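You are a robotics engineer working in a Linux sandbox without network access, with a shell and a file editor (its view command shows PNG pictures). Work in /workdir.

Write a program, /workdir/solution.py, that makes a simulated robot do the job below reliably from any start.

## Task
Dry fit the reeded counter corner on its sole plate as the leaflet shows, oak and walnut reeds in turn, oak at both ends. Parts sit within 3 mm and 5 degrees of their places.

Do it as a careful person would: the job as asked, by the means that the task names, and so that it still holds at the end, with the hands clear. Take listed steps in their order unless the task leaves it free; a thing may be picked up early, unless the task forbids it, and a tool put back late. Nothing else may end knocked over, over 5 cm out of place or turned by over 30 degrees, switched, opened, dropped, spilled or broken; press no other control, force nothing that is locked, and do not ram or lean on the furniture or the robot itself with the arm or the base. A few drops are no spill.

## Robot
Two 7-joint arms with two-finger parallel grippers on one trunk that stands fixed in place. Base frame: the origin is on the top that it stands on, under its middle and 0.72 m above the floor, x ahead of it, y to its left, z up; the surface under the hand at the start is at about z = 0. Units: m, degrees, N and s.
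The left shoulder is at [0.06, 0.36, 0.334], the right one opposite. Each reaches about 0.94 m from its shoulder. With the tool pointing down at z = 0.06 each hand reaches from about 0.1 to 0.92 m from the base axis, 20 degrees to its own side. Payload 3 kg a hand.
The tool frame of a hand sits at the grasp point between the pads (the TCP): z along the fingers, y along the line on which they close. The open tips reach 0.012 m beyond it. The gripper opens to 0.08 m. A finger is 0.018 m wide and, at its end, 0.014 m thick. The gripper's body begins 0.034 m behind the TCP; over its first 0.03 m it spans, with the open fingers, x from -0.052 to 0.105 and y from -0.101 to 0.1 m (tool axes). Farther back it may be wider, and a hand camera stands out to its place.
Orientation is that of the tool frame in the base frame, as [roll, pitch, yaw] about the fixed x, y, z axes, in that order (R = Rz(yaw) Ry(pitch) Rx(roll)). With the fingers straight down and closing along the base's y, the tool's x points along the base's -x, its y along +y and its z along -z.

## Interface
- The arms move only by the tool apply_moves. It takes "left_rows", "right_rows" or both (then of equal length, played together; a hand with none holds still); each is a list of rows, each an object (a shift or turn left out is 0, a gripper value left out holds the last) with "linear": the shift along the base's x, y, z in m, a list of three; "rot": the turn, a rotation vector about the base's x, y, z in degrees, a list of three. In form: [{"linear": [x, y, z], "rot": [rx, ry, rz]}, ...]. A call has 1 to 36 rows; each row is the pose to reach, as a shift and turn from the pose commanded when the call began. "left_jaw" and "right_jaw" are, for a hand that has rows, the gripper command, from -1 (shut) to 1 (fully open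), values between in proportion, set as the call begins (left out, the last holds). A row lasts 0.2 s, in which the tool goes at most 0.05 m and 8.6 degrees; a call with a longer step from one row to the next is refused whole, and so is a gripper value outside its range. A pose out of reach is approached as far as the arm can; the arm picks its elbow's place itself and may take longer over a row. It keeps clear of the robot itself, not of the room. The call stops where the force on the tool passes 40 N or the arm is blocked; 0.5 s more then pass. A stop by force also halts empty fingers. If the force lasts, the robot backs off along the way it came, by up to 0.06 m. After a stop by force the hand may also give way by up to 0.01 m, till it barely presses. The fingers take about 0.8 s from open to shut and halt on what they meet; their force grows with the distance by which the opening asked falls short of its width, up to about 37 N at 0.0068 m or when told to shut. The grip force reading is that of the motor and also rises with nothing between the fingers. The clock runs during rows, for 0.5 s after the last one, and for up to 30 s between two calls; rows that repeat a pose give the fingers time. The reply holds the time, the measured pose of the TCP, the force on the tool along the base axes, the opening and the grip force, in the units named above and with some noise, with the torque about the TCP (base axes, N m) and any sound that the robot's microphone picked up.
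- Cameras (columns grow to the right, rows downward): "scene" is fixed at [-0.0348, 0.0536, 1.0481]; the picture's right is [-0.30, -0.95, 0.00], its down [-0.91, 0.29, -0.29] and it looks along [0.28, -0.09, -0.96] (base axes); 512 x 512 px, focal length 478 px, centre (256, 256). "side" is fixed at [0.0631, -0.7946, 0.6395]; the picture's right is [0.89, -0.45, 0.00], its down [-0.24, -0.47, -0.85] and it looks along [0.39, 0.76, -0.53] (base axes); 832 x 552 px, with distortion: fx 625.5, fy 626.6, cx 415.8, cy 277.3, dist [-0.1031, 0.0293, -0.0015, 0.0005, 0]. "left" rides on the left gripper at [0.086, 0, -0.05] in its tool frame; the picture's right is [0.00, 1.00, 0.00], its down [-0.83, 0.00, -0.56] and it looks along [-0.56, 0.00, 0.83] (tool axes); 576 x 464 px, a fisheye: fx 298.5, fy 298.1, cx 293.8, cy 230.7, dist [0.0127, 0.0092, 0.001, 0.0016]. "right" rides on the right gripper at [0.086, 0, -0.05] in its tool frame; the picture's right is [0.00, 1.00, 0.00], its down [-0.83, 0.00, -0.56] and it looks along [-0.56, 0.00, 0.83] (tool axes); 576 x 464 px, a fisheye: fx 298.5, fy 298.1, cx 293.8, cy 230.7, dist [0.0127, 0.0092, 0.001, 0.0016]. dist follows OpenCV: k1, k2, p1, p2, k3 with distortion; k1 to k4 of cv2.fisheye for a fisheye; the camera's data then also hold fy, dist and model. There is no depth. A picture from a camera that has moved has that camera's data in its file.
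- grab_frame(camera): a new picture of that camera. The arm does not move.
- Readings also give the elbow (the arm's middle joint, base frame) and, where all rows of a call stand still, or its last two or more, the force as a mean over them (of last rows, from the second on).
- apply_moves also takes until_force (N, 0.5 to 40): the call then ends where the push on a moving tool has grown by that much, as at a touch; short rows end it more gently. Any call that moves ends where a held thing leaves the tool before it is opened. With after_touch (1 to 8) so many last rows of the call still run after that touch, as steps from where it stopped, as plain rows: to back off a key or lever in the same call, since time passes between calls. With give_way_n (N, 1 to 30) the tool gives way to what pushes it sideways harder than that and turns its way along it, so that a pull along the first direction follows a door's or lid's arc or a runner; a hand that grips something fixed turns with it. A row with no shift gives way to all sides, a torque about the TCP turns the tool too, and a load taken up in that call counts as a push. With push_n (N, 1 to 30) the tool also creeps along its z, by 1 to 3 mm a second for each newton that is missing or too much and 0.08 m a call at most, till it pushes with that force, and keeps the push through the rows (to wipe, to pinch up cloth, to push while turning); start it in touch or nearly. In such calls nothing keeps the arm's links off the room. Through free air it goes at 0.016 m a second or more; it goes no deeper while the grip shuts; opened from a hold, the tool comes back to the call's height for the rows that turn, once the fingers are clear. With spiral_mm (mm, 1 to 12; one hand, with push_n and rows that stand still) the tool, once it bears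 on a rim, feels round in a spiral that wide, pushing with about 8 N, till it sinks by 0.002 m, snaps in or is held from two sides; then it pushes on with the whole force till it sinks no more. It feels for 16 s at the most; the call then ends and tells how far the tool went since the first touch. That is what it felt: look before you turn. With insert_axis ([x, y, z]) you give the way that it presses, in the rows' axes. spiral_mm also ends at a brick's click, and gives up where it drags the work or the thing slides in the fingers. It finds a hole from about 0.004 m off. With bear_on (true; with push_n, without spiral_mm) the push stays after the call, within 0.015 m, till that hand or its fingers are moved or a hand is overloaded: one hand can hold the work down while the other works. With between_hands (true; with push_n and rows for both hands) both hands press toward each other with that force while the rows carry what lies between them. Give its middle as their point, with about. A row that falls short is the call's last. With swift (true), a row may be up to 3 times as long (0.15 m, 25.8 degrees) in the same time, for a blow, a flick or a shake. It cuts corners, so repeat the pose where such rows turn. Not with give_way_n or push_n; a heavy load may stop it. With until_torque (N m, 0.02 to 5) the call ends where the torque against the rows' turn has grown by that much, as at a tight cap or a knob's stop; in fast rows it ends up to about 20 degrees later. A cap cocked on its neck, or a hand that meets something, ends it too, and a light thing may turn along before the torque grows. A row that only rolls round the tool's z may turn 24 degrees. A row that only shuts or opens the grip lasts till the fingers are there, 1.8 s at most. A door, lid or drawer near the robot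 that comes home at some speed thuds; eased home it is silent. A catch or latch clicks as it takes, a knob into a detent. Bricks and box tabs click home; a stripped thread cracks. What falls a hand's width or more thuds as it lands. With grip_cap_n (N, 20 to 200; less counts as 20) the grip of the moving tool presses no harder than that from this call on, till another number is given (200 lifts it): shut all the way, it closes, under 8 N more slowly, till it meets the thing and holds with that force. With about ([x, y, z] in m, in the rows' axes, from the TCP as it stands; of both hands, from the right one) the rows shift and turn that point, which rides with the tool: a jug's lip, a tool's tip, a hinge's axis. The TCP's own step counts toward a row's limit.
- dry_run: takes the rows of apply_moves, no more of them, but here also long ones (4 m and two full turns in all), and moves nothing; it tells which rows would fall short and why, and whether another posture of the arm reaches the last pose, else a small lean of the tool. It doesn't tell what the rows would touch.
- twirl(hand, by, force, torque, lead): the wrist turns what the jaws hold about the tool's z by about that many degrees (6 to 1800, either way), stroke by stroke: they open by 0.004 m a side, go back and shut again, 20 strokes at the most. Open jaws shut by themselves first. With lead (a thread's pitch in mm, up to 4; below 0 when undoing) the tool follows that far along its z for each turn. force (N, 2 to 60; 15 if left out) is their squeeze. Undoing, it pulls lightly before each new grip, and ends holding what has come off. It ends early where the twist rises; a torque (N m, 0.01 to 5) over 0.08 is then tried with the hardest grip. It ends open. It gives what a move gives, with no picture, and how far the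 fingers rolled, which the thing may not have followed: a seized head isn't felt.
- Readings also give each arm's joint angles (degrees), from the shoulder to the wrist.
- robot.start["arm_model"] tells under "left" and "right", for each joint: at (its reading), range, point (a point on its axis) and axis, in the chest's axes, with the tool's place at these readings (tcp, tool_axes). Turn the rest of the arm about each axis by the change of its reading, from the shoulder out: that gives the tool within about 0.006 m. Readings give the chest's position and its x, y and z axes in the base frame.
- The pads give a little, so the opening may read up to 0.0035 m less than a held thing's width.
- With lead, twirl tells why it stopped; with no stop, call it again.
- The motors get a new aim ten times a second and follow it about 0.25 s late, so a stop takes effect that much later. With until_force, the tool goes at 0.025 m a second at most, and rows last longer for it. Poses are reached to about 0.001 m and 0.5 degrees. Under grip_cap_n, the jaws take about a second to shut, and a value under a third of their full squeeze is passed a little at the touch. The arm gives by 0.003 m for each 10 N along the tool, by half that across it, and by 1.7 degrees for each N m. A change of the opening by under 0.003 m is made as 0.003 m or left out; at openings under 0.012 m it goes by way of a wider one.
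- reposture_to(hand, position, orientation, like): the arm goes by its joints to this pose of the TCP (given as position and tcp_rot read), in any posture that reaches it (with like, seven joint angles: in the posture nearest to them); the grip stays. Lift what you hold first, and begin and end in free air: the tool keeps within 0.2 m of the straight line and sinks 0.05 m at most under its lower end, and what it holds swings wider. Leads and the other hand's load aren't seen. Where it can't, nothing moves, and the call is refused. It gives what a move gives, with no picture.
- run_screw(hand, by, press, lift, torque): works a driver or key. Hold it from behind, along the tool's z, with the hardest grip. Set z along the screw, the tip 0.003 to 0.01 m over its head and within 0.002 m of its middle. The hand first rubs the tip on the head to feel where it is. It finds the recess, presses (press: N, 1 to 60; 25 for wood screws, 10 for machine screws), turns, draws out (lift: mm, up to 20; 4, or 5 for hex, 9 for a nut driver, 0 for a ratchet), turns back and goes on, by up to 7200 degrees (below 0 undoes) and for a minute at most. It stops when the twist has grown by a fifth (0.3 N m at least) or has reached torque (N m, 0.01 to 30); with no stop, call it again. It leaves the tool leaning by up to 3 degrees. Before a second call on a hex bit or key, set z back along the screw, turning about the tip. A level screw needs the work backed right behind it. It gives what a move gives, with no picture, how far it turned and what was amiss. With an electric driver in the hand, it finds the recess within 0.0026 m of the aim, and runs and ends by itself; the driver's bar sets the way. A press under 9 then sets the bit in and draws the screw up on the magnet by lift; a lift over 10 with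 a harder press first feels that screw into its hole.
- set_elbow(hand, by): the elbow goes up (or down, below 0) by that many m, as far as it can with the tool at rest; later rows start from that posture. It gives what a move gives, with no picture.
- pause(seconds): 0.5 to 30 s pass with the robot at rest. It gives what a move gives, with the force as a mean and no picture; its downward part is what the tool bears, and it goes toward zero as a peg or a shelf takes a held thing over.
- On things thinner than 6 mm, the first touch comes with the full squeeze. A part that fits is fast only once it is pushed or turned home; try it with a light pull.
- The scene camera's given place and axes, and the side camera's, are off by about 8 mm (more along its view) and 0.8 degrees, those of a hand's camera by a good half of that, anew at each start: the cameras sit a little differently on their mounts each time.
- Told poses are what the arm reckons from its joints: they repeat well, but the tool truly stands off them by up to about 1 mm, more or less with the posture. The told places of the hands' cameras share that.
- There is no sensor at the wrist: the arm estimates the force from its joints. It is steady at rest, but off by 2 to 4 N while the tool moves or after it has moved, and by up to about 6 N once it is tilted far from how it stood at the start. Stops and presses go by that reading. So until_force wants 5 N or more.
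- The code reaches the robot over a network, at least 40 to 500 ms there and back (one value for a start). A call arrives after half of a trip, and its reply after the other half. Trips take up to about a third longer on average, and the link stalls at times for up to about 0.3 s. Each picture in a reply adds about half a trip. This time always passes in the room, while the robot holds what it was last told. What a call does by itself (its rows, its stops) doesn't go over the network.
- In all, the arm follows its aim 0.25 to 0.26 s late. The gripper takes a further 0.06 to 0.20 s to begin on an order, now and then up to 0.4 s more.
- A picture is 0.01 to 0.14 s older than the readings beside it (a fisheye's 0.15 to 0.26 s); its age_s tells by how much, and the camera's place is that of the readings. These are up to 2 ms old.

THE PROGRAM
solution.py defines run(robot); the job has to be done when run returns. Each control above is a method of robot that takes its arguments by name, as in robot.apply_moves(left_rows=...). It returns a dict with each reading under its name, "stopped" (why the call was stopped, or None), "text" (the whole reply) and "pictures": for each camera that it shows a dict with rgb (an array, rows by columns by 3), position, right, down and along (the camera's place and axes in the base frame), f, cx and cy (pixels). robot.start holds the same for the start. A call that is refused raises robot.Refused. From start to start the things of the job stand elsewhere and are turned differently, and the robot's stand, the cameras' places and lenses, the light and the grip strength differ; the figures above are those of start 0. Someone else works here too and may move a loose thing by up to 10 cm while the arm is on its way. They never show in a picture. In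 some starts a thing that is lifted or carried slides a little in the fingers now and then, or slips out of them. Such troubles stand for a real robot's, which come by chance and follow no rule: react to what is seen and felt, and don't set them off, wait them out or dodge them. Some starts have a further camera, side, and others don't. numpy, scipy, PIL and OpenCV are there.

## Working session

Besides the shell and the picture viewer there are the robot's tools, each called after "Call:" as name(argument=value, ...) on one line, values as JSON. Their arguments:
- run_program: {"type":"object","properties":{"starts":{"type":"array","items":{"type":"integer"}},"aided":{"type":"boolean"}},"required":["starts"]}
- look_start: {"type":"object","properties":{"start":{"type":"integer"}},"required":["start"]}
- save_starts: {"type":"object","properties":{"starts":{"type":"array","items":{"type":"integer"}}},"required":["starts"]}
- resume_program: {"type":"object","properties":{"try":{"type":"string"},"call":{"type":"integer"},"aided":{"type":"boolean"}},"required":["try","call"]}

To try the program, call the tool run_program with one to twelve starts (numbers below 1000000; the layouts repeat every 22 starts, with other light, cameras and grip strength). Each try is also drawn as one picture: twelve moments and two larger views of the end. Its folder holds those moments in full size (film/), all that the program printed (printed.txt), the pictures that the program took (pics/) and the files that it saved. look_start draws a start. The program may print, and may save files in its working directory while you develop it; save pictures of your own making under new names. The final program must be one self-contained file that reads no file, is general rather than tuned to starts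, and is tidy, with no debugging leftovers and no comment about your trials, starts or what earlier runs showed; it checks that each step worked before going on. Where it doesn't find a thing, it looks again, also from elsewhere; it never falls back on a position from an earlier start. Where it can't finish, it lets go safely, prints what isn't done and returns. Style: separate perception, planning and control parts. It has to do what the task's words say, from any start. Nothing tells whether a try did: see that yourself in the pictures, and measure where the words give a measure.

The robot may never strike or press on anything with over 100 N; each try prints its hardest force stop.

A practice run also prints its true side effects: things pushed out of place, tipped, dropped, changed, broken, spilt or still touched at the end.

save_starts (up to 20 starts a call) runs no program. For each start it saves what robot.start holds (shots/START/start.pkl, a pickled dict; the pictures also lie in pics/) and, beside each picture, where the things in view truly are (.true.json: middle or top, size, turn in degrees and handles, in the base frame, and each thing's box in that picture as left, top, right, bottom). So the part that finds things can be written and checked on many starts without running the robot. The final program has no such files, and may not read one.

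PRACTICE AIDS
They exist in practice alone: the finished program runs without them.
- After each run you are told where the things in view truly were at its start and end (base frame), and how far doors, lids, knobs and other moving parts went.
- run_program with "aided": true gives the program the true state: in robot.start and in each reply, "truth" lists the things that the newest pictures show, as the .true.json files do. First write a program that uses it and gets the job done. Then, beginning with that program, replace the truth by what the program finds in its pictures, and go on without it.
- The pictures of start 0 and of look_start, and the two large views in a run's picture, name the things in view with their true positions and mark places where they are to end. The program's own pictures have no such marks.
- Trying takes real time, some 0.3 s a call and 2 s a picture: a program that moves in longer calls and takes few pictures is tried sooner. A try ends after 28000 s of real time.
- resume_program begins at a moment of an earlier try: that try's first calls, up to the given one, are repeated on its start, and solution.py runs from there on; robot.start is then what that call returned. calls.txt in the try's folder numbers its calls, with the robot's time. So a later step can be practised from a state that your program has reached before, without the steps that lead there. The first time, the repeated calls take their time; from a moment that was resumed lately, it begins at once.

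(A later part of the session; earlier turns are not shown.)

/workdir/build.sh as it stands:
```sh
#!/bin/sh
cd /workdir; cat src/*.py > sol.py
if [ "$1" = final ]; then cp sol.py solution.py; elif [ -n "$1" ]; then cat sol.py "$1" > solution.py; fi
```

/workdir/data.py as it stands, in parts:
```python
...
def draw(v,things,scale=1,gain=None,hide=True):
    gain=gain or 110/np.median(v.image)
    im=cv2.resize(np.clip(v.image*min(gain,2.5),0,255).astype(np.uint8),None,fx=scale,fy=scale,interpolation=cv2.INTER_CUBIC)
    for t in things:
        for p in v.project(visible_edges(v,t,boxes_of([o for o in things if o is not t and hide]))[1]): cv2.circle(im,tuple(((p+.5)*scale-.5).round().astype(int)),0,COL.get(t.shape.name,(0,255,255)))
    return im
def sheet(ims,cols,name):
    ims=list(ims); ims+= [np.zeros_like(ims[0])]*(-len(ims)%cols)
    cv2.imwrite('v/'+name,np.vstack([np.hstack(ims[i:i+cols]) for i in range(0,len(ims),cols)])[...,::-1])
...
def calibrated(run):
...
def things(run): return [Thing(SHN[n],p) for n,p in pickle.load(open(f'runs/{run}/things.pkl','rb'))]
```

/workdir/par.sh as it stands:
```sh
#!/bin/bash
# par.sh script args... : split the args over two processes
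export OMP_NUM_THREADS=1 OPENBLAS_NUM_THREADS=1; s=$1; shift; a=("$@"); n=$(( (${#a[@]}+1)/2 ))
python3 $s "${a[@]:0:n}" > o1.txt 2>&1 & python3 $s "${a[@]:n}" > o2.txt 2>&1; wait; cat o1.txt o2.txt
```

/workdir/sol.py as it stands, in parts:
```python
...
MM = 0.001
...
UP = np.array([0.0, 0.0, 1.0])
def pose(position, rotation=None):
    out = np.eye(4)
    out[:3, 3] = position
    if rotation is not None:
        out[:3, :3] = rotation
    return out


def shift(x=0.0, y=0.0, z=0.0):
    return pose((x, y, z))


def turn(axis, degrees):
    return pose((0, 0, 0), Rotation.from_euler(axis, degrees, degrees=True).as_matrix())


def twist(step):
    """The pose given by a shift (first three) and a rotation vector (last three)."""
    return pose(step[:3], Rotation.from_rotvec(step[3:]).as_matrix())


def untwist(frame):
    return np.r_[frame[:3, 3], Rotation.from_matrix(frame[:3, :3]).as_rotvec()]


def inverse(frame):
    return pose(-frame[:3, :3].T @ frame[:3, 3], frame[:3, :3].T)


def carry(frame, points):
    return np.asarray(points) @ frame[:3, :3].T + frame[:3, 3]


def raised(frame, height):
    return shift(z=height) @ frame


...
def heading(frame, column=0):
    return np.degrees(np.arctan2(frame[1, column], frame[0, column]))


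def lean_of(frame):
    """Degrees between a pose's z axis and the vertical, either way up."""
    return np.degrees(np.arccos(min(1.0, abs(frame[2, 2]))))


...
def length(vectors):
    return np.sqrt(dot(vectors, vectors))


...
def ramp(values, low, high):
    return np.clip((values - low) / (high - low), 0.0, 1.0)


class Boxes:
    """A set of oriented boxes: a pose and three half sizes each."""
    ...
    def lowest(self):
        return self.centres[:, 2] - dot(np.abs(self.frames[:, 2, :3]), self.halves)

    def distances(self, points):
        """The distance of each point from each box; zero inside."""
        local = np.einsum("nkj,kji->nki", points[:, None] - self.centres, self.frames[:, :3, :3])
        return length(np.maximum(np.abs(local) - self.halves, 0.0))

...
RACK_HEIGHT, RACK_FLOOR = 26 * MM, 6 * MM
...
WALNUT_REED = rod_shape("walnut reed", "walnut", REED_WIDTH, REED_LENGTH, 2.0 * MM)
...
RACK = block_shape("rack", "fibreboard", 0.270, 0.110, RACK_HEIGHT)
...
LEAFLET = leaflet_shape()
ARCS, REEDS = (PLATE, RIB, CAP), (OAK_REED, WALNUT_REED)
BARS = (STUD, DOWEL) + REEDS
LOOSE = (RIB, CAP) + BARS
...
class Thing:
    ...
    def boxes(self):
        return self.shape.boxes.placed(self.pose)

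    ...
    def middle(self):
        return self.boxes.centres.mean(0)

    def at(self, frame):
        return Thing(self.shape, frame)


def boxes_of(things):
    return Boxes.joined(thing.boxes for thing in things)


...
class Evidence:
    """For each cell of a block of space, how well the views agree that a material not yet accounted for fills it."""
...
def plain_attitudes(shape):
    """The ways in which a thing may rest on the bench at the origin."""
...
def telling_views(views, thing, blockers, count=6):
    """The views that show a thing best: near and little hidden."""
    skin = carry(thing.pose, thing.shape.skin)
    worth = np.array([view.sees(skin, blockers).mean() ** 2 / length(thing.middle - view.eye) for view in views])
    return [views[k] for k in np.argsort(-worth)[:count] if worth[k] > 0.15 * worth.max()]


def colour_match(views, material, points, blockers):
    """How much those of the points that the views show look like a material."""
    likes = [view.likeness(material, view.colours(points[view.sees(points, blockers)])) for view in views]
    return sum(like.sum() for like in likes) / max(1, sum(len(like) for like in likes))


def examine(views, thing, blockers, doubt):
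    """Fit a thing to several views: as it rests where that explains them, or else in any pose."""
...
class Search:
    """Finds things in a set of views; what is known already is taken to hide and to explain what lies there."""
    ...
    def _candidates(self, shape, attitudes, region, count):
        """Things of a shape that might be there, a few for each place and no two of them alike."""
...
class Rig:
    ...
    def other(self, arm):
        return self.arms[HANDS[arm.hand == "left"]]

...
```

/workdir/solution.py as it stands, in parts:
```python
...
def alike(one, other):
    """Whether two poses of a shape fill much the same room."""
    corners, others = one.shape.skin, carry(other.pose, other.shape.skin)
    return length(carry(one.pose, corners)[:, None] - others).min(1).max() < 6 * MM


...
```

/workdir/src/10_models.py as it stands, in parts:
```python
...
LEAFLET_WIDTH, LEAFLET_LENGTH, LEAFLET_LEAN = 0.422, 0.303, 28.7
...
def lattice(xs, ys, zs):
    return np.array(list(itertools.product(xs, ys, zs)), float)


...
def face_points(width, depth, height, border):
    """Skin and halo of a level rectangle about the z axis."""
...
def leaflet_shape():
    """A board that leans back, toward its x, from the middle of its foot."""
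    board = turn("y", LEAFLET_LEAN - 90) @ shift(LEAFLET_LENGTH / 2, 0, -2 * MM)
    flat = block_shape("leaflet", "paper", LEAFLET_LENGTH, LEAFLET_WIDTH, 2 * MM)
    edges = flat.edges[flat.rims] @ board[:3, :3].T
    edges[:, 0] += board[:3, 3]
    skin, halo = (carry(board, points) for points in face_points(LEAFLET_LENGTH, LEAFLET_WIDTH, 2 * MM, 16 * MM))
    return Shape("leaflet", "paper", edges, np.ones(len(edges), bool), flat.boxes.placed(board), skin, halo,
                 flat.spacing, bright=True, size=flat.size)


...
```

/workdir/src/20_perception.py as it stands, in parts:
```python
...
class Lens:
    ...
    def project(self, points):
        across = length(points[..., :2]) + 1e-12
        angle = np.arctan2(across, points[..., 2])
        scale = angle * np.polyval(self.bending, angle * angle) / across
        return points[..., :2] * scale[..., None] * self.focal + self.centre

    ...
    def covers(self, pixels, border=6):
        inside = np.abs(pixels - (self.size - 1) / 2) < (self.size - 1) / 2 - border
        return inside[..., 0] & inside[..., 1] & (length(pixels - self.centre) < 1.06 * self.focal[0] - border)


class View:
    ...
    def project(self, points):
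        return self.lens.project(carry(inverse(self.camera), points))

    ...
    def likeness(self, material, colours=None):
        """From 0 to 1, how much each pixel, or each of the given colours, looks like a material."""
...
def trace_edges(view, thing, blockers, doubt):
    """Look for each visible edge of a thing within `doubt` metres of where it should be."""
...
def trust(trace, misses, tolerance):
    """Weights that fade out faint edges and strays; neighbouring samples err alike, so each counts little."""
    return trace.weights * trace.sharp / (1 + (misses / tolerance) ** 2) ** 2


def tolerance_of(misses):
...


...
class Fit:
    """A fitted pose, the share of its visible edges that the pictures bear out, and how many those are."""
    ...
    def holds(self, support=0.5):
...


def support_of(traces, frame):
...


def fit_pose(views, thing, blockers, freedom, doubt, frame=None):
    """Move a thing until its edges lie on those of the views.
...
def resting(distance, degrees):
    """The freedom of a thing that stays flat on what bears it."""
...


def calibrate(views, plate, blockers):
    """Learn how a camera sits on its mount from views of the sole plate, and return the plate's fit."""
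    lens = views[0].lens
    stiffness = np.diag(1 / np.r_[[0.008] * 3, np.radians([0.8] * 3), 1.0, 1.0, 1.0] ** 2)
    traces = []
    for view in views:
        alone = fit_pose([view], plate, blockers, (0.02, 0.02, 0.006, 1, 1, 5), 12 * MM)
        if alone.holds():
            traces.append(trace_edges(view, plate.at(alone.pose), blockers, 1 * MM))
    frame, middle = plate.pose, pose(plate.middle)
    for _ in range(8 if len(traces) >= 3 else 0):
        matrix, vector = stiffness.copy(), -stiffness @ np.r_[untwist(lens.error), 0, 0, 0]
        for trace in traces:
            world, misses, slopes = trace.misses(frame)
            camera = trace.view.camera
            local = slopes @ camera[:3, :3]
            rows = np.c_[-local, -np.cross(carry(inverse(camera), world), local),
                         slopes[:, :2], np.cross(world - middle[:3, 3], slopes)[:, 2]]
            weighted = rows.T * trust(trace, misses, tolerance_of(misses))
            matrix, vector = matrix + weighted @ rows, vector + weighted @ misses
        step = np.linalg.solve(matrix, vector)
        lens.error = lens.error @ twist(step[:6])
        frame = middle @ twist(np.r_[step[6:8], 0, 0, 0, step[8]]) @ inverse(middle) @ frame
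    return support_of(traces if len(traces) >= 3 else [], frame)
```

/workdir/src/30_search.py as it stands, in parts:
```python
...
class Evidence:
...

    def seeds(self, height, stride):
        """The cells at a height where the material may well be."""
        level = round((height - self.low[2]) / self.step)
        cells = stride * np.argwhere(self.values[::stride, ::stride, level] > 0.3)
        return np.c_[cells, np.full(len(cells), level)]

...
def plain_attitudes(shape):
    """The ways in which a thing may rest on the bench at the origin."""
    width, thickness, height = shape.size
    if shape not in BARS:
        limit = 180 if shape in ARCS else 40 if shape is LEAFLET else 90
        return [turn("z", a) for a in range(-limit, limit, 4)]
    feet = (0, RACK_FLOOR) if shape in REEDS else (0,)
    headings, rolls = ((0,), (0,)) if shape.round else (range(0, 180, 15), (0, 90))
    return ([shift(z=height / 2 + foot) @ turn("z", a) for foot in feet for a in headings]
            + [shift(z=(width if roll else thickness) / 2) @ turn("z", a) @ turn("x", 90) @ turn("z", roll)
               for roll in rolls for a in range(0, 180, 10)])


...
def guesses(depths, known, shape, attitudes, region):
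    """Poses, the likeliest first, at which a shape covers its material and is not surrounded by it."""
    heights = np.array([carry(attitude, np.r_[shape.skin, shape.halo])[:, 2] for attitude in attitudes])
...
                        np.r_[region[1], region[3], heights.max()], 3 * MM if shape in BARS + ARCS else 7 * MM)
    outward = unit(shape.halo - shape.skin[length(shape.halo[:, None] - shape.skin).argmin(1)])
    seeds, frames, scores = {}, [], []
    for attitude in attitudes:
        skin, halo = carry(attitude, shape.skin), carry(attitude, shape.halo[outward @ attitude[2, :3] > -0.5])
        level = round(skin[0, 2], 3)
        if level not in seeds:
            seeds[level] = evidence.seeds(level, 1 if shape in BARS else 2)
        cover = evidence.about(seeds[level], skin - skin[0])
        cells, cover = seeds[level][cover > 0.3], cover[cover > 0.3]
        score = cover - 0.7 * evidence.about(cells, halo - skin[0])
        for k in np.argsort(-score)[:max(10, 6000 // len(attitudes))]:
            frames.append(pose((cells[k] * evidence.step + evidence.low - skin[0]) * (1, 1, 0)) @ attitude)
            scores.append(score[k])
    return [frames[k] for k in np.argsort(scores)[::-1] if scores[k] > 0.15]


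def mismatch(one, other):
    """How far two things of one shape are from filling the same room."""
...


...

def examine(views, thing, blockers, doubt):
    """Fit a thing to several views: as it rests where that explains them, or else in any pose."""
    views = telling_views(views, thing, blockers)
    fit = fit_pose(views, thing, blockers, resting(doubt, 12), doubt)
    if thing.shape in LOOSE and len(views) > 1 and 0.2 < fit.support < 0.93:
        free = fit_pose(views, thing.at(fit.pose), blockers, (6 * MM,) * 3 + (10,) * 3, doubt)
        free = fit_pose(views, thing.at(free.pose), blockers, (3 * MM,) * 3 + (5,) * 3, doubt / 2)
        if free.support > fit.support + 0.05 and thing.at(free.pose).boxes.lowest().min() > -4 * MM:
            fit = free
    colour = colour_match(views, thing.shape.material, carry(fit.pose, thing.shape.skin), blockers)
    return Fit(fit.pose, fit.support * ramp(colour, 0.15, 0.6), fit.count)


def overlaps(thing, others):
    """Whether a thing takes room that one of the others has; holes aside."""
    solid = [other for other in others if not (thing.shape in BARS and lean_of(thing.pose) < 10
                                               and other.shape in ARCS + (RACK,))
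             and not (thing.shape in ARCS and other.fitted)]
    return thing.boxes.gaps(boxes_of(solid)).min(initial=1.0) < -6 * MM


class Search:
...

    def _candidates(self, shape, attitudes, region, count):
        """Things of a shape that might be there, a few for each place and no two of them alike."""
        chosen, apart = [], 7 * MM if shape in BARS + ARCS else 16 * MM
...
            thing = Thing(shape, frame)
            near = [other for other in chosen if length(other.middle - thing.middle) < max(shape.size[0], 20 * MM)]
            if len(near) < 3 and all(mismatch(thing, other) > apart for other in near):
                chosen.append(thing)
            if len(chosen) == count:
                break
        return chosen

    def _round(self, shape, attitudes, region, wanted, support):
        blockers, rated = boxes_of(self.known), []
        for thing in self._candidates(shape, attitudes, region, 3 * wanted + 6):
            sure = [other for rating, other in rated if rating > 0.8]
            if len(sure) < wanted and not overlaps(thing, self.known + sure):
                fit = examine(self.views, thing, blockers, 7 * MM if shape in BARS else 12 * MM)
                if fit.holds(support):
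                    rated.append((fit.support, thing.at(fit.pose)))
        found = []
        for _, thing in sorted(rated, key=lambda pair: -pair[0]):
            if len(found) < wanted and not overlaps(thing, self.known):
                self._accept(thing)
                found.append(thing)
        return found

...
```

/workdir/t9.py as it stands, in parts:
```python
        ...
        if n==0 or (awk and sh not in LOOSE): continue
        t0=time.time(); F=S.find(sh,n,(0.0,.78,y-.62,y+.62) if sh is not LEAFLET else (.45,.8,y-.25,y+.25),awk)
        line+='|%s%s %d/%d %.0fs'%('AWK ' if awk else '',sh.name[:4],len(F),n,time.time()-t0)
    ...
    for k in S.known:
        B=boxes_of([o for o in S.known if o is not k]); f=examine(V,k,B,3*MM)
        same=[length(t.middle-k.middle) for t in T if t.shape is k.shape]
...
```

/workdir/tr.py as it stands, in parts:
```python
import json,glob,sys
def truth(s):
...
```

```bash
cd /workdir
cat > t11.py <<'E'
from data import *
for run in ('008_start11','008_start12'):
    V,plate=calibrated(run); S=Search(V,[plate]); y=plate.middle[1]
    for c in S._candidates(LEAFLET,plain_attitudes(LEAFLET),(.45,.8,y-.25,y+.25),6):
        vs=telling_views(V,c,Boxes()); f=fit_pose(vs,c,Boxes(),resting(.012,12),.012); print(c.pose[:3,3],round(heading(c.pose)),f.pose[:3,3],round(heading(f.pose)),'%.2f'%f.support,'%.2f'%colour_match(vs,'paper',carry(f.pose,LEAFLET.skin),Boxes()))
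run='007_start19'; V,plate=calibrated(run); T=[t for t in things(run) if not(t.shape is WALNUT_REED and t.middle[2]>.07)]
t=Thing(WALNUT_REED,shift(.387,.191,.0585)); B=boxes_of(T); vs=telling_views(V,t,B); f=examine(V,t,B,.007); print(f.support,f.pose[:3,3],colour_match(vs,'walnut',carry(f.pose,t.shape.skin),B))
S=Search(V,T)
for c in S._candidates(WALNUT_REED,plain_attitudes(WALNUT_REED),(0,.78,-.7,.5),9): print(c.middle,lean_of(c.pose))
E
python3 t11.py
```

```text
[0.632 0.197 0.   ] -40 [ 0.634  0.201 -0.   ] -40 0.12 0.63
[0.634 0.119 0.   ] -20 [ 0.633  0.119 -0.   ] -21 0.12 0.69
[0.629 0.039 0.   ] -36 [ 0.622  0.038 -0.   ] -36 0.09 0.59
[ 0.587 -0.228  0.   ] 36 [ 0.588 -0.229 -0.   ] 36 0.05 0.37
[0.676 0.329 0.   ] -20 [ 0.679  0.331 -0.   ] -22 0.09 0.52
[ 0.72 -0.17  0.  ] -24 [ 0.724 -0.171 -0.   ] -26 0.05 0.47
[0.608 0.017 0.   ] -24 [ 0.604  0.013 -0.   ] -24 0.09 0.65
[0.636 0.017 0.   ] -24 [0.639 0.018 0.   ] -23 0.08 0.72
[0.624 0.022 0.   ] -28 [ 0.627  0.026 -0.   ] -28 0.09 0.72
0.9320138671367386 [0.387 0.191 0.059] 1.0
[0.657 0.491 0.011] 89.99999999999999
[0.381 0.068 0.052] 0.0
[0.657 0.494 0.011] 89.99999999999999
[0.675 0.494 0.011] 89.99999999999999
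[0.498 0.494 0.011] 89.99999999999999
[0.633 0.491 0.011] 89.99999999999999
[0.588 0.176 0.058] 0.0
[ 0.588 -0.478  0.052] 0.0
[0.501 0.488 0.011] 89.99999999999999
```

```bash
cd /workdir; cat > t11.py <<'E'
from data import *
run='007_start19'; V,plate=calibrated(run); T=[t for t in things(run) if not(t.shape is WALNUT_REED and t.middle[2]>.07)]
t=Thing(WALNUT_REED,shift(.387,.191,.0585)); B=boxes_of(T)
S=Search(V,T); E=Evidence(S.depths,B,'walnut',np.array([.3,.1,0]),np.array([.5,.3,.135]),.003)
c=np.rint((t.middle-E.low)/E.step).astype(int)
print(E.values[c[0],c[1]].round(2))
P=carry(t.pose,t.shape.skin)
for v,depth,likes,w in E.maps:
    px=v.project(P); ok=v.lens.covers(px); col,row=np.rint(px[ok]/2).astype(int).T
    if ok.any(): print(v.hand[0],likes[row,col].round(1),w[row,col].round(1),(depth[row,col]>length(P[ok]-v.eye)-.004)*1,length(P[0]-v.eye).round(2))
E
python3 t11.py
```

```text
[0.   0.   0.   0.   0.   0.   0.   0.   0.   0.   0.81 0.87 0.73 0.74 0.86 0.88 0.87 0.87 0.87 0.86 0.84 0.87 0.9  0.9  0.91 0.89 0.9  0.84 0.84 0.89 0.91 0.92 0.92 0.91 0.93 0.93 0.93 0.92 0.9
 0.49 0.41 0.39 0.47 0.47 0.35 0.3  0.35]
l [1. 1. 1. 1. 1. 1. 1.] [0.4 0.4 0.4 0.4 0.4 0.4 0.4] [1 1 1 1 1 0 1] 0.66
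l [0. 0. 0. 0. 1. 0. 1.] [0.3 0.3 0.3 0.3 0.4 0.3 0.4] [0 0 0 0 1 0 1] 0.58
l [1. 1. 1. 1. 1. 1. 1.] [0.4 0.4 0.4 0.4 0.4 0.4 0.4] [1 1 1 1 1 0 1] 0.46
l [1. 1. 1. 1. 1. 1. 1.] [0.4 0.4 0.4 0.4 0.4 0.4 0.4] [1 1 1 1 1 0 1] 0.37
l [1. 1. 1. 1. 1. 1. 1.] [0.4 0.4 0.4 0.4 0.4 0.4 0.4] [1 1 1 1 1 0 1] 0.38
r [0.6 0.9 0.3 0.  0.7 0.  1. ] [0.5 0.4 0.7 1.  0.9 1.  1. ] [1 1 0 1 1 0 1] 0.96
r [1. 0. 1. 0. 0. 0. 1.] [0.4 0.3 0.4 0.3 0.3 0.3 0.4] [0 0 0 0 0 0 1] 0.92
r [0. 0. 0. 1. 0. 1. 0.] [0.3 0.3 1.  0.4 1.  0.4 1. ] [0 0 0 0 0 0 0] 0.62
r [1.  1.  1.  1.  1.  0.3 1. ] [0.4 0.4 0.4 0.4 0.4 0.7 1. ] [1 1 1 1 1 0 1] 0.54
r [1.  1.  1.  0.3 1.  0.5 1. ] [0.4 0.4 0.4 0.7 1.  0.5 1. ] [0 1 1 0 1 0 1] 0.52
r [1. 1. 1. 1. 1. 0. 1.] [0.4 0.4 1.  0.4 1.  1.  1. ] [1 1 1 1 1 0 1] 0.48
l [1.  1.  0.2] [0.4 0.4 0.8] [1 1 0] 0.44
l [1. 1. 1. 1. 1. 1. 1.] [0.4 0.4 1.  0.4 1.  0.4 1. ] [1 1 1 1 1 0 1] 0.52
```

```bash
cd /workdir; python3 - <<'E'
p='src/30_search.py'; s=open(p).read()
s=s.replace('''    evidence = Evidence(depths, known, shape.material, np.r_[region[0], region[2], heights.min()],
                        np.r_[region[1], region[3], heights.max()], 3 * MM if shape in BARS + ARCS else 7 * MM)
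''','''    border = length(shape.halo - shape.skin[0]).max()
    low, high = np.array(region[0::2]), np.array(region[1::2])
    evidence = Evidence(depths, known, shape.material, np.r_[low - border, heights.min()],
                        np.r_[high + border, heights.max()], 3 * MM if shape in BARS + ARCS else 8 * MM)
''')
s=s.replace('''evidence.seeds(level, 1 if shape in BARS else 2)''','''evidence.seeds(level, border, 1 if shape in BARS else 2)''')
s=s.replace('''    def seeds(self, height, stride):
        """The cells at a height where the material may well be."""
        level = round((height - self.low[2]) / self.step)
        cells = stride * np.argwhere(self.values[::stride, ::stride, level] > 0.3)
''','''    def seeds(self, height, border, stride):
        """The cells at a height, and not within a border, where the material may well be."""
        level, rim = round((height - self.low[2]) / self.step), int(border / self.step) + 1
        cells = rim + stride * np.argwhere(self.values[rim:-rim:stride, rim:-rim:stride, level] > 0.3)
''')
s=s.replace('3 * wanted + 6','3 * wanted + 30')
s=s.replace('''            if len(sure) < wanted and not overlaps(thing, self.known + sure):
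''','''            if len(sure) == wanted:
                break
            if not overlaps(thing, self.known + sure):
''')
a=s.index('    def _candidates'); b=s.index('    def _round')
s=s[:a]+'''    def _candidates(self, shape, attitudes, region, count):
        """Things of a shape that might be there, a few for each place and no two of them alike."""
        chosen, middles, apart = [], np.zeros((0, 3)), 7 * MM if shape in BARS + ARCS else 16 * MM
        for frame in guesses(self.depths, boxes_of(self.known), shape, attitudes, region):
            thing, middle = Thing(shape, frame), carry(frame, shape.skin.mean(0))
            near = np.flatnonzero(length(middles - middle) < max(shape.size[0], 20 * MM))
            if len(near) < 3 and all(mismatch(thing, chosen[k]) > apart for k in near):
                chosen, middles = chosen + [thing], np.r_[middles, [middle]]
                yield thing
            if len(chosen) == count:
                return

'''+s[b:]
a=s.index('def examine'); b=s.index('def overlaps')
s=s[:a]+'''def set_down(thing, others):
    """An upright bar near the bench, at the height of the bench or of the rack's floor."""
    foot = thing.boxes.lowest().min()
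    if thing.shape not in BARS or lean_of(thing.pose) > 1 or foot > RACK_HEIGHT:
        return thing
    below = thing.pose[None, :3, 3] * (1, 1, 0) + 2 * MM * UP
    bearers = [other.shape for other in others if other.boxes.distances(below).min() == 0]
    if any(shape is not RACK for shape in bearers):
        return thing
    return thing.at(raised(thing.pose, (RACK_FLOOR if bearers else 0.0) - foot))


def examine(views, thing, others, doubt):
    """Fit a thing to several views: as it rests where that explains them, or else in any pose."""
    blockers, thing = boxes_of(others), set_down(thing, others)
    views = telling_views(views, thing, blockers)
    fit = fit_pose(views, thing, blockers, resting(doubt, 12), doubt)
    if thing.shape in LOOSE and len(views) > 1 and 0.3 < fit.support < 0.93:
        free = fit_pose(views, thing.at(fit.pose), blockers, (6 * MM,) * 3 + (10,) * 3, doubt)
        free = fit_pose(views, thing.at(free.pose), blockers, (3 * MM,) * 3 + (5,) * 3, doubt / 2)
        if free.support > fit.support + 0.05 and thing.at(free.pose).boxes.lowest().min() > -4 * MM:
            fit = free
    colour = colour_match(views, thing.shape.material, carry(fit.pose, thing.shape.skin), blockers)
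    return Fit(fit.pose, fit.support * ramp(colour, 0.15, 0.6), fit.count)


'''+s[b:]
s=s.replace("blockers, rated = boxes_of(self.known), []","rated = []").replace("examine(self.views, thing, blockers, 7","examine(self.views, thing, self.known, 7")
s=s.replace('''    feet = (0, RACK_FLOOR) if shape in REEDS else (0,)
''','').replace('''[shift(z=height / 2 + foot) @ turn("z", a) for foot in feet for a in headings]''','''[shift(z=height / 2 + RACK_FLOOR * (shape in REEDS)) @ turn("z", a) for a in headings]''')
s=s.replace("score = cover - 0.7 *","score = cover - 0.6 *")
open(p,'w').write(s)
p='t9.py'; s=open(p).read()
s=s.replace("B=boxes_of([o for o in S.known if o is not k])","B=[o for o in S.known if o is not k]").replace("(0.0,.78,y-.62,y+.62)","(0.02,.72,y-.59,y+.59)")
open(p,'w').write(s)
E
./build.sh; timeout 560 ./par.sh t9.py 007_start0 007_start19 008_start11 008_start14 008_start7 008_start12 | grep -v -E ' (left|right) (0.9|1.0)'
```

```text
007_start0 3s |leaf 0/1 5s|cart 2/2 2s|rack 2/2 2s|top  1/1 3s|cap 1/1 3s|oak  5/5 16s|waln 4/4 9s|stud 3/4 39s|dowe 3/3 4s|AWK stud 1/1 33s
     stud sup 0.85 err 1 lean 88 [ 0.308 -0.127  0.032]; 
007_start19 3s |leaf 1/1 4s|cart 2/2 2s|rack 2/2 3s|top  1/1 2s|cap 1/1 2s|oak  5/5 10s|waln 4/4 12s|stud 4/4 12s|dowe 3/3 4s
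     
008_start11 3s |leaf 0/1 6s|cart 2/2 2s|rack 2/2 2s|top  1/1 3s|cap 1/1 2s|oak  5/5 20s|waln 4/4 9s|stud 4/4 15s|dowe 3/3 5s
     
008_start14 10s |leaf 1/1 5s|cart 2/2 2s|rack 2/2 3s|top  1/1 2s|cap 1/1 2s|oak  5/5 13s|waln 4/4 11s|stud 4/4 12s|dowe 3/3 5s
     
008_start7 3s |leaf 0/1 5s|cart 2/2 3s|rack 2/2 3s|top  1/1 3s|cap 1/1 16s|oak  5/5 19s|waln 4/4 11s|stud 4/4 15s|dowe 3/3 28s
     carton sup 0.59 err 0 lean 0 [ 0.609 -0.239  0.035]; rack sup 0.77 err 0 lean 0 [ 0.386 -0.066  0.013]; cap sup 0.78 err 0 lean 0 [ 0.233 -0.192  0.011]; dowel sup 0.79 err 67 lean 0 [ 0.473 -0.027  0.014]; dowel sup 0.72 err 0 lean 0 [ 0.475 -0.094  0.014]; 
008_start12 3s |leaf 1/1 6s|cart 2/2 2s|rack 2/2 2s|top  1/1 3s|cap 1/1 3s|oak  5/5 15s|waln 4/4 11s|stud 4/4 13s|dowe 3/3 4s
     leaflet sup 0.74 err 0 lean 0 [0.6   0.038 0.132]; 
```

```bash
cd /workdir; python3 - <<'E'
p='src/10_models.py'; s=open(p).read()
s=s.replace('''    skin, halo = (carry(board, points) for points in face_points(LEAFLET_LENGTH, LEAFLET_WIDTH, 2 * MM, 16 * MM))
''','''    skin, halo = (carry(board, points) for points in face_points(LEAFLET_LENGTH, LEAFLET_WIDTH, 2 * MM, 14 * MM))
    across = np.linspace(-0.45, 0.45, 12) * LEAFLET_WIDTH
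    skin = np.r_[lattice([8 * MM], across, [10 * MM]), skin]
    halo = np.r_[lattice([-10 * MM], across, [8 * MM]), halo[halo[:, 2] > 0]]
''')
open(p,'w').write(s)
E
./build.sh; cat > t11.py <<'E'
from data import *
for run in sys.argv[1:]:
    V,plate=calibrated(run); S=Search(V,[plate]); y=plate.middle[1]; s=run
    for c in S._candidates(LEAFLET,plain_attitudes(LEAFLET),(.4,.75,y-.45,y+.45),3):
        vs=telling_views(V,c,Boxes()); f=fit_pose(vs,c,Boxes(),resting(.012,12),.012); s+=' | %s %d %.2f %.2f'%((f.pose[:2,3]-plate.middle[:2]).round(3),heading(f.pose),f.support,colour_match(vs,'paper',carry(f.pose,LEAFLET.skin),Boxes()))
    print(s)
    if run in('008_start7','008_start8'):
        for v in V:
            g=fit_pose([v],plate,Boxes(),(.01,.01,.01,0,0,3),4*MM); print('   ',v.hand[0],v.tag,(plate.at(g.pose).middle-plate.middle).round(4)*1e3,'%.2f %d'%(g.support,g.count))
E
./par.sh t11.py $(ls runs | grep -E '^00[78]') | grep -v -E ' (left|right) (0.9|1.0)'
```

```text
007_start0 | [0.286 0.018] 5 0.78 0.73 | [0.286 0.018] 5 0.78 0.73 | [0.332 0.049] -12 0.15 0.71
007_start1 | [0.301 0.026] 0 0.65 0.79 | [0.301 0.026] 0 0.63 0.77 | [0.301 0.027] 0 0.64 0.77
007_start19 | [ 0.299 -0.005] -1 0.84 0.71 | [ 0.299 -0.005] -1 0.84 0.71 | [ 0.299 -0.005] -1 0.84 0.71
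008_start11 | [0.285 0.062] -2 0.66 0.76 | [0.289 0.159] -2 0.43 0.55 | [0.287 0.118] -2 0.50 0.60
008_start12 | [0.291 0.035] 3 0.71 0.73 | [0.291 0.048] 3 0.45 0.67 | [0.291 0.035] 3 0.71 0.73
008_start14 | [0.29  0.027] -3 0.70 0.68 | [0.289 0.027] -3 0.78 0.65 | [0.314 0.031] -11 0.23 0.57
008_start18 | [0.265 0.066] -4 0.73 0.77 | [0.265 0.066] -4 0.73 0.77 | [0.273 0.163] -4 0.43 0.59
008_start20 | [0.34  0.108] 0 0.13 0.47 | [0.29  0.057] -1 0.41 0.51 | [0.313 0.064] -9 0.17 0.50
008_start5 | [0.307 0.024] 0 0.72 0.59 | [0.307 0.023] 0 0.74 0.68 | [0.306 0.024] 0 0.75 0.66
008_start7 | [ 0.299 -0.017] 0 0.63 0.77 | [ 0.299 -0.017] 0 0.63 0.77 | [0.301 0.071] 0 0.38 0.54
    l rest [ 0.6  1.1 -0. ] 1.00 267
    l survey [0.8 2.7 1.2] 1.00 257
    l survey [ 0.5  0.8 -0.5] 0.99 439
    l survey [0.6 1.4 0.4] 1.00 427
    l survey [ 0.5  1.1 -0.3] 1.00 433
    l survey [0.5 1.1 0.2] 1.00 528
    r rest [ 1.8 -7.8  6.2] 0.93 162
    r survey [  1.7 -17.    8.1] 0.53 146
    r survey [0. 0. 0.] 0.00 0
    r survey [0. 0. 0.] 0.00 0
    r survey [ 3.9 -8.1 14. ] 0.94 234
    r survey [ 1.3 -0.7 -0.6] 0.98 316
    r plate [ 0.3 -0.4  2.1] 0.99 533
    r plate [-0.   0.3  2.2] 0.98 546
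    r plate [-0.1  0.5  2.3] 0.99 545
    l plate [0.4 1.1 0.3] 1.00 546
    l plate [0.5 1.4 0.3] 0.99 546
    l plate [ 0.5  1.1 -0.3] 0.99 509
008_start8 | [ 0.3   -0.032] 2 0.80 0.73 | [ 0.3   -0.032] 2 0.80 0.73 | [0.297 0.065] 2 0.40 0.61
    l rest [-1.7  3.   1.6] 0.99 213
    l survey [-0.6  5.2  2.6] 0.92 202
    l survey [-0.4  0.5 -0.3] 1.00 234
    l survey [-0.4  1.   0.9] 1.00 138
    l survey [-0.7  1.1  0.5] 0.99 357
    l survey [-0.7  0.7  0.1] 1.00 461
    r rest [ 0.3 -0.9 -3.9] 0.98 188
    r survey [ 2.3 -0.8 -2. ] 0.91 174
    r survey [ 0.8  1.1 -2.1] 1.00 87
    r survey [0. 0. 0.] 0.00 0
    r survey [ 1.2  1.  -1.6] 0.91 301
    r survey [-0.1  0.  -1.1] 0.98 411
    r plate [-0.2  0.5 -0.7] 0.97 531
    r plate [ 0.2 -0.  -0.3] 1.00 541
    r plate [-0.   0.   0.2] 1.00 529
    l plate [-0.7  0.7  0.3] 1.00 530
    l plate [-1.   0.5  0.3] 1.00 541
    l plate [-0.8  0.7 -0.1] 0.99 529
```

```bash
cd /workdir; python3 - <<'E'
p='src/20_perception.py'; s=open(p).read()
a=s.index('def calibrate')
s=s[:a]+'''def calibrate(views, plate, blockers):
    """Learn how a camera sits on its mount from views of the sole plate, and return the plate's fit."""
    lens = views[0].lens
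    stiffness = np.diag(1 / np.r_[[0.008] * 3, np.radians([0.8] * 3), 1.0, 1.0, 1.0] ** 2)
    frame, middle = plate.pose, pose(plate.middle)
    for doubt in (12 * MM, 4 * MM):
        traces = []
        for view in views:
            alone = fit_pose([view], plate.at(frame), blockers, (doubt, doubt, doubt / 2, 0.7, 0.7, 4), doubt)
            if alone.holds(0.7) and alone.count > 120:
                traces.append(trace_edges(view, plate.at(alone.pose), blockers, 1 * MM))
        if len(traces) < 3:
            return Fit(frame, 0.0, 0.0)
        for _ in range(8):
            matrix, vector = stiffness.copy(), -stiffness @ np.r_[untwist(lens.error), 0, 0, 0]
            tolerance = tolerance_of(np.concatenate([trace.misses(frame)[1] for trace in traces]))
            for trace in traces:
                world, misses, slopes = trace.misses(frame)
                camera = trace.view.camera
                local = slopes @ camera[:3, :3]
                rows = np.c_[-local, -np.cross(carry(inverse(camera), world), local),
                             slopes[:, :2], np.cross(world - middle[:3, 3], slopes)[:, 2]]
                weighted = rows.T * trust(trace, misses, tolerance)
                matrix, vector = matrix + weighted @ rows, vector + weighted @ misses
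            step = np.linalg.solve(matrix, vector)
            lens.error = lens.error @ twist(step[:6])
            frame = middle @ twist(np.r_[step[6:8], 0, 0, 0, step[8]]) @ inverse(middle) @ frame
    return support_of(traces, frame)


'''
open(p,'w').write(s)
E
./build.sh; rm runs/*/cal.pkl; cat > t12.py <<'E'
from data import *
for run in sys.argv[1:]:
    V,plate=calibrated(run); s=''
    for v in V:
        g=fit_pose([v],plate,Boxes(),(.01,.01,.01,0,0,3),4*MM)
        if g.count>150: s+=' %s%.1f'%(v.hand[0].upper() if v.tag=='plate' else v.hand[0],length(plate.at(g.pose).middle-plate.middle)*1e3)
    print('    ',s)
E
./par.sh t12.py $(ls runs | grep -E '^00[78]'); python3 - <<'E'
from data import *
V,plate=calibrated('008_start20'); th=Thing(LEAFLET,shift(*(plate.middle[:2]+(.29,.057)))@turn('z',-1))
vs=[V[i] for i in (2,4,5,8,10,11)]
sheet([draw(v,[th]) for v in vs[:3]]+[np.repeat(v.likeness('paper')[...,None]*255,3,2).astype(np.uint8) for v in vs[:3]]+[draw(v,[th]) for v in vs[3:]],3,'a.png')
E
```

```text
007_start0 left 0.99 [283.988  49.982  12.   ] -179.97
007_start0 right 0.98 [284.623  49.363  12.   ] 179.93
      l2.6 l6.5 l0.9 l1.5 l0.9 r6.9 r4.9 r0.9 r0.3 R0.1 R0.3 R0.5 L1.1 L0.8 L1.2
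007_start1 left 0.98 [234.586 200.475  12.   ] 179.4
007_start1 right 0.97 [234.686 201.425  12.   ] -180.0
      l1.2 l4.1 l1.8 l2.5 l1.1 l1.9 r3.9 r1.4 r0.6 R0.0 L1.4
007_start19 left 0.98 [ 284.697 -149.816   12.   ] 180.0
007_start19 right 0.99 [ 285.587 -150.381   12.   ] 179.94
      l7.2 l6.4 l4.2 l0.9 r0.9 r0.9 r0.2 r0.7 r0.3 r0.2 R0.1 R0.1 R0.3 L1.0 L1.4 L1.1
008_start11 left 1.00 [284.944  50.931  12.   ] 179.99
008_start11 right 0.98 [284.982  50.505  12.   ] -179.96
      l2.4 l5.7 l0.8 l1.0 l0.4 r6.5 r5.3 r1.1 r0.8 R0.1 R0.2 R0.1 L0.5 L0.6 L0.5
008_start12 left 0.98 [234.617  -0.732  12.   ] -179.96
008_start12 right 0.99 [235.621  -0.615  12.   ] 179.98
      l6.7 l8.1 l1.2 l1.0 r7.1 r7.0 r1.3 r0.3 R0.2 R0.0 R0.1 L1.0 L1.2 L1.1
008_start14 left 1.00 [ 285.24  -151.038   12.   ] -179.96
008_start14 right 0.99 [ 285.615 -150.467   12.   ] 179.98
      l1.6 l5.1 l1.0 l1.5 r1.0 r1.5 r0.4 r1.1 r0.4 r0.6 R0.1 R0.3 R0.1 L0.6 L0.7 L0.6
008_start18 left 0.99 [284.423  -0.278  12.   ] -179.98
008_start18 right 0.98 [284.772  -0.05   12.   ] 179.97
      l3.7 l6.2 l0.1 l0.5 l0.5 r9.3 r8.6 r2.2 r0.7 R0.3 R0.1 R0.4 L0.4 L0.5 L0.4
008_start20 left 0.99 [ 284.987 -148.492   12.   ] -179.89
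008_start20 right 0.99 [ 284.505 -149.583   12.   ] 179.97
      l2.9 l4.7 l2.1 l1.1 r7.1 r6.4 r1.8 r0.5 r1.1 r0.2 R0.3 R0.6 R0.2 L1.2 L1.3 L1.4
008_start5 left 1.00 [284.041 -49.841  12.   ] -179.96
008_start5 right 0.98 [284.885 -49.51   12.   ] 179.97
      l1.2 l3.2 l0.8 l0.9 r4.4 r2.1 r1.3 r0.8 r0.7 R0.1 R0.1 R0.2 L0.8 L1.0 L0.9
008_start7 left 1.00 [235.374 200.806  12.   ] 179.96
008_start7 right 0.97 [235.096 200.2    12.   ] 179.92
      l0.7 l2.5 l0.6 l1.0 l0.7 l0.7 r9.9 r5.7 r1.9 R0.3 R0.1 R0.1 L0.7 L0.9 L0.7
008_start8 left 0.99 [284.017  49.917  12.   ] 179.98
008_start8 right 0.97 [284.67   49.379  12.   ] 179.95
      l3.7 l5.7 l0.6 l1.3 l0.8 r3.0 r3.3 r0.4 r0.4 R0.6 R0.4 R0.3 L0.9 L1.0 L0.9
```

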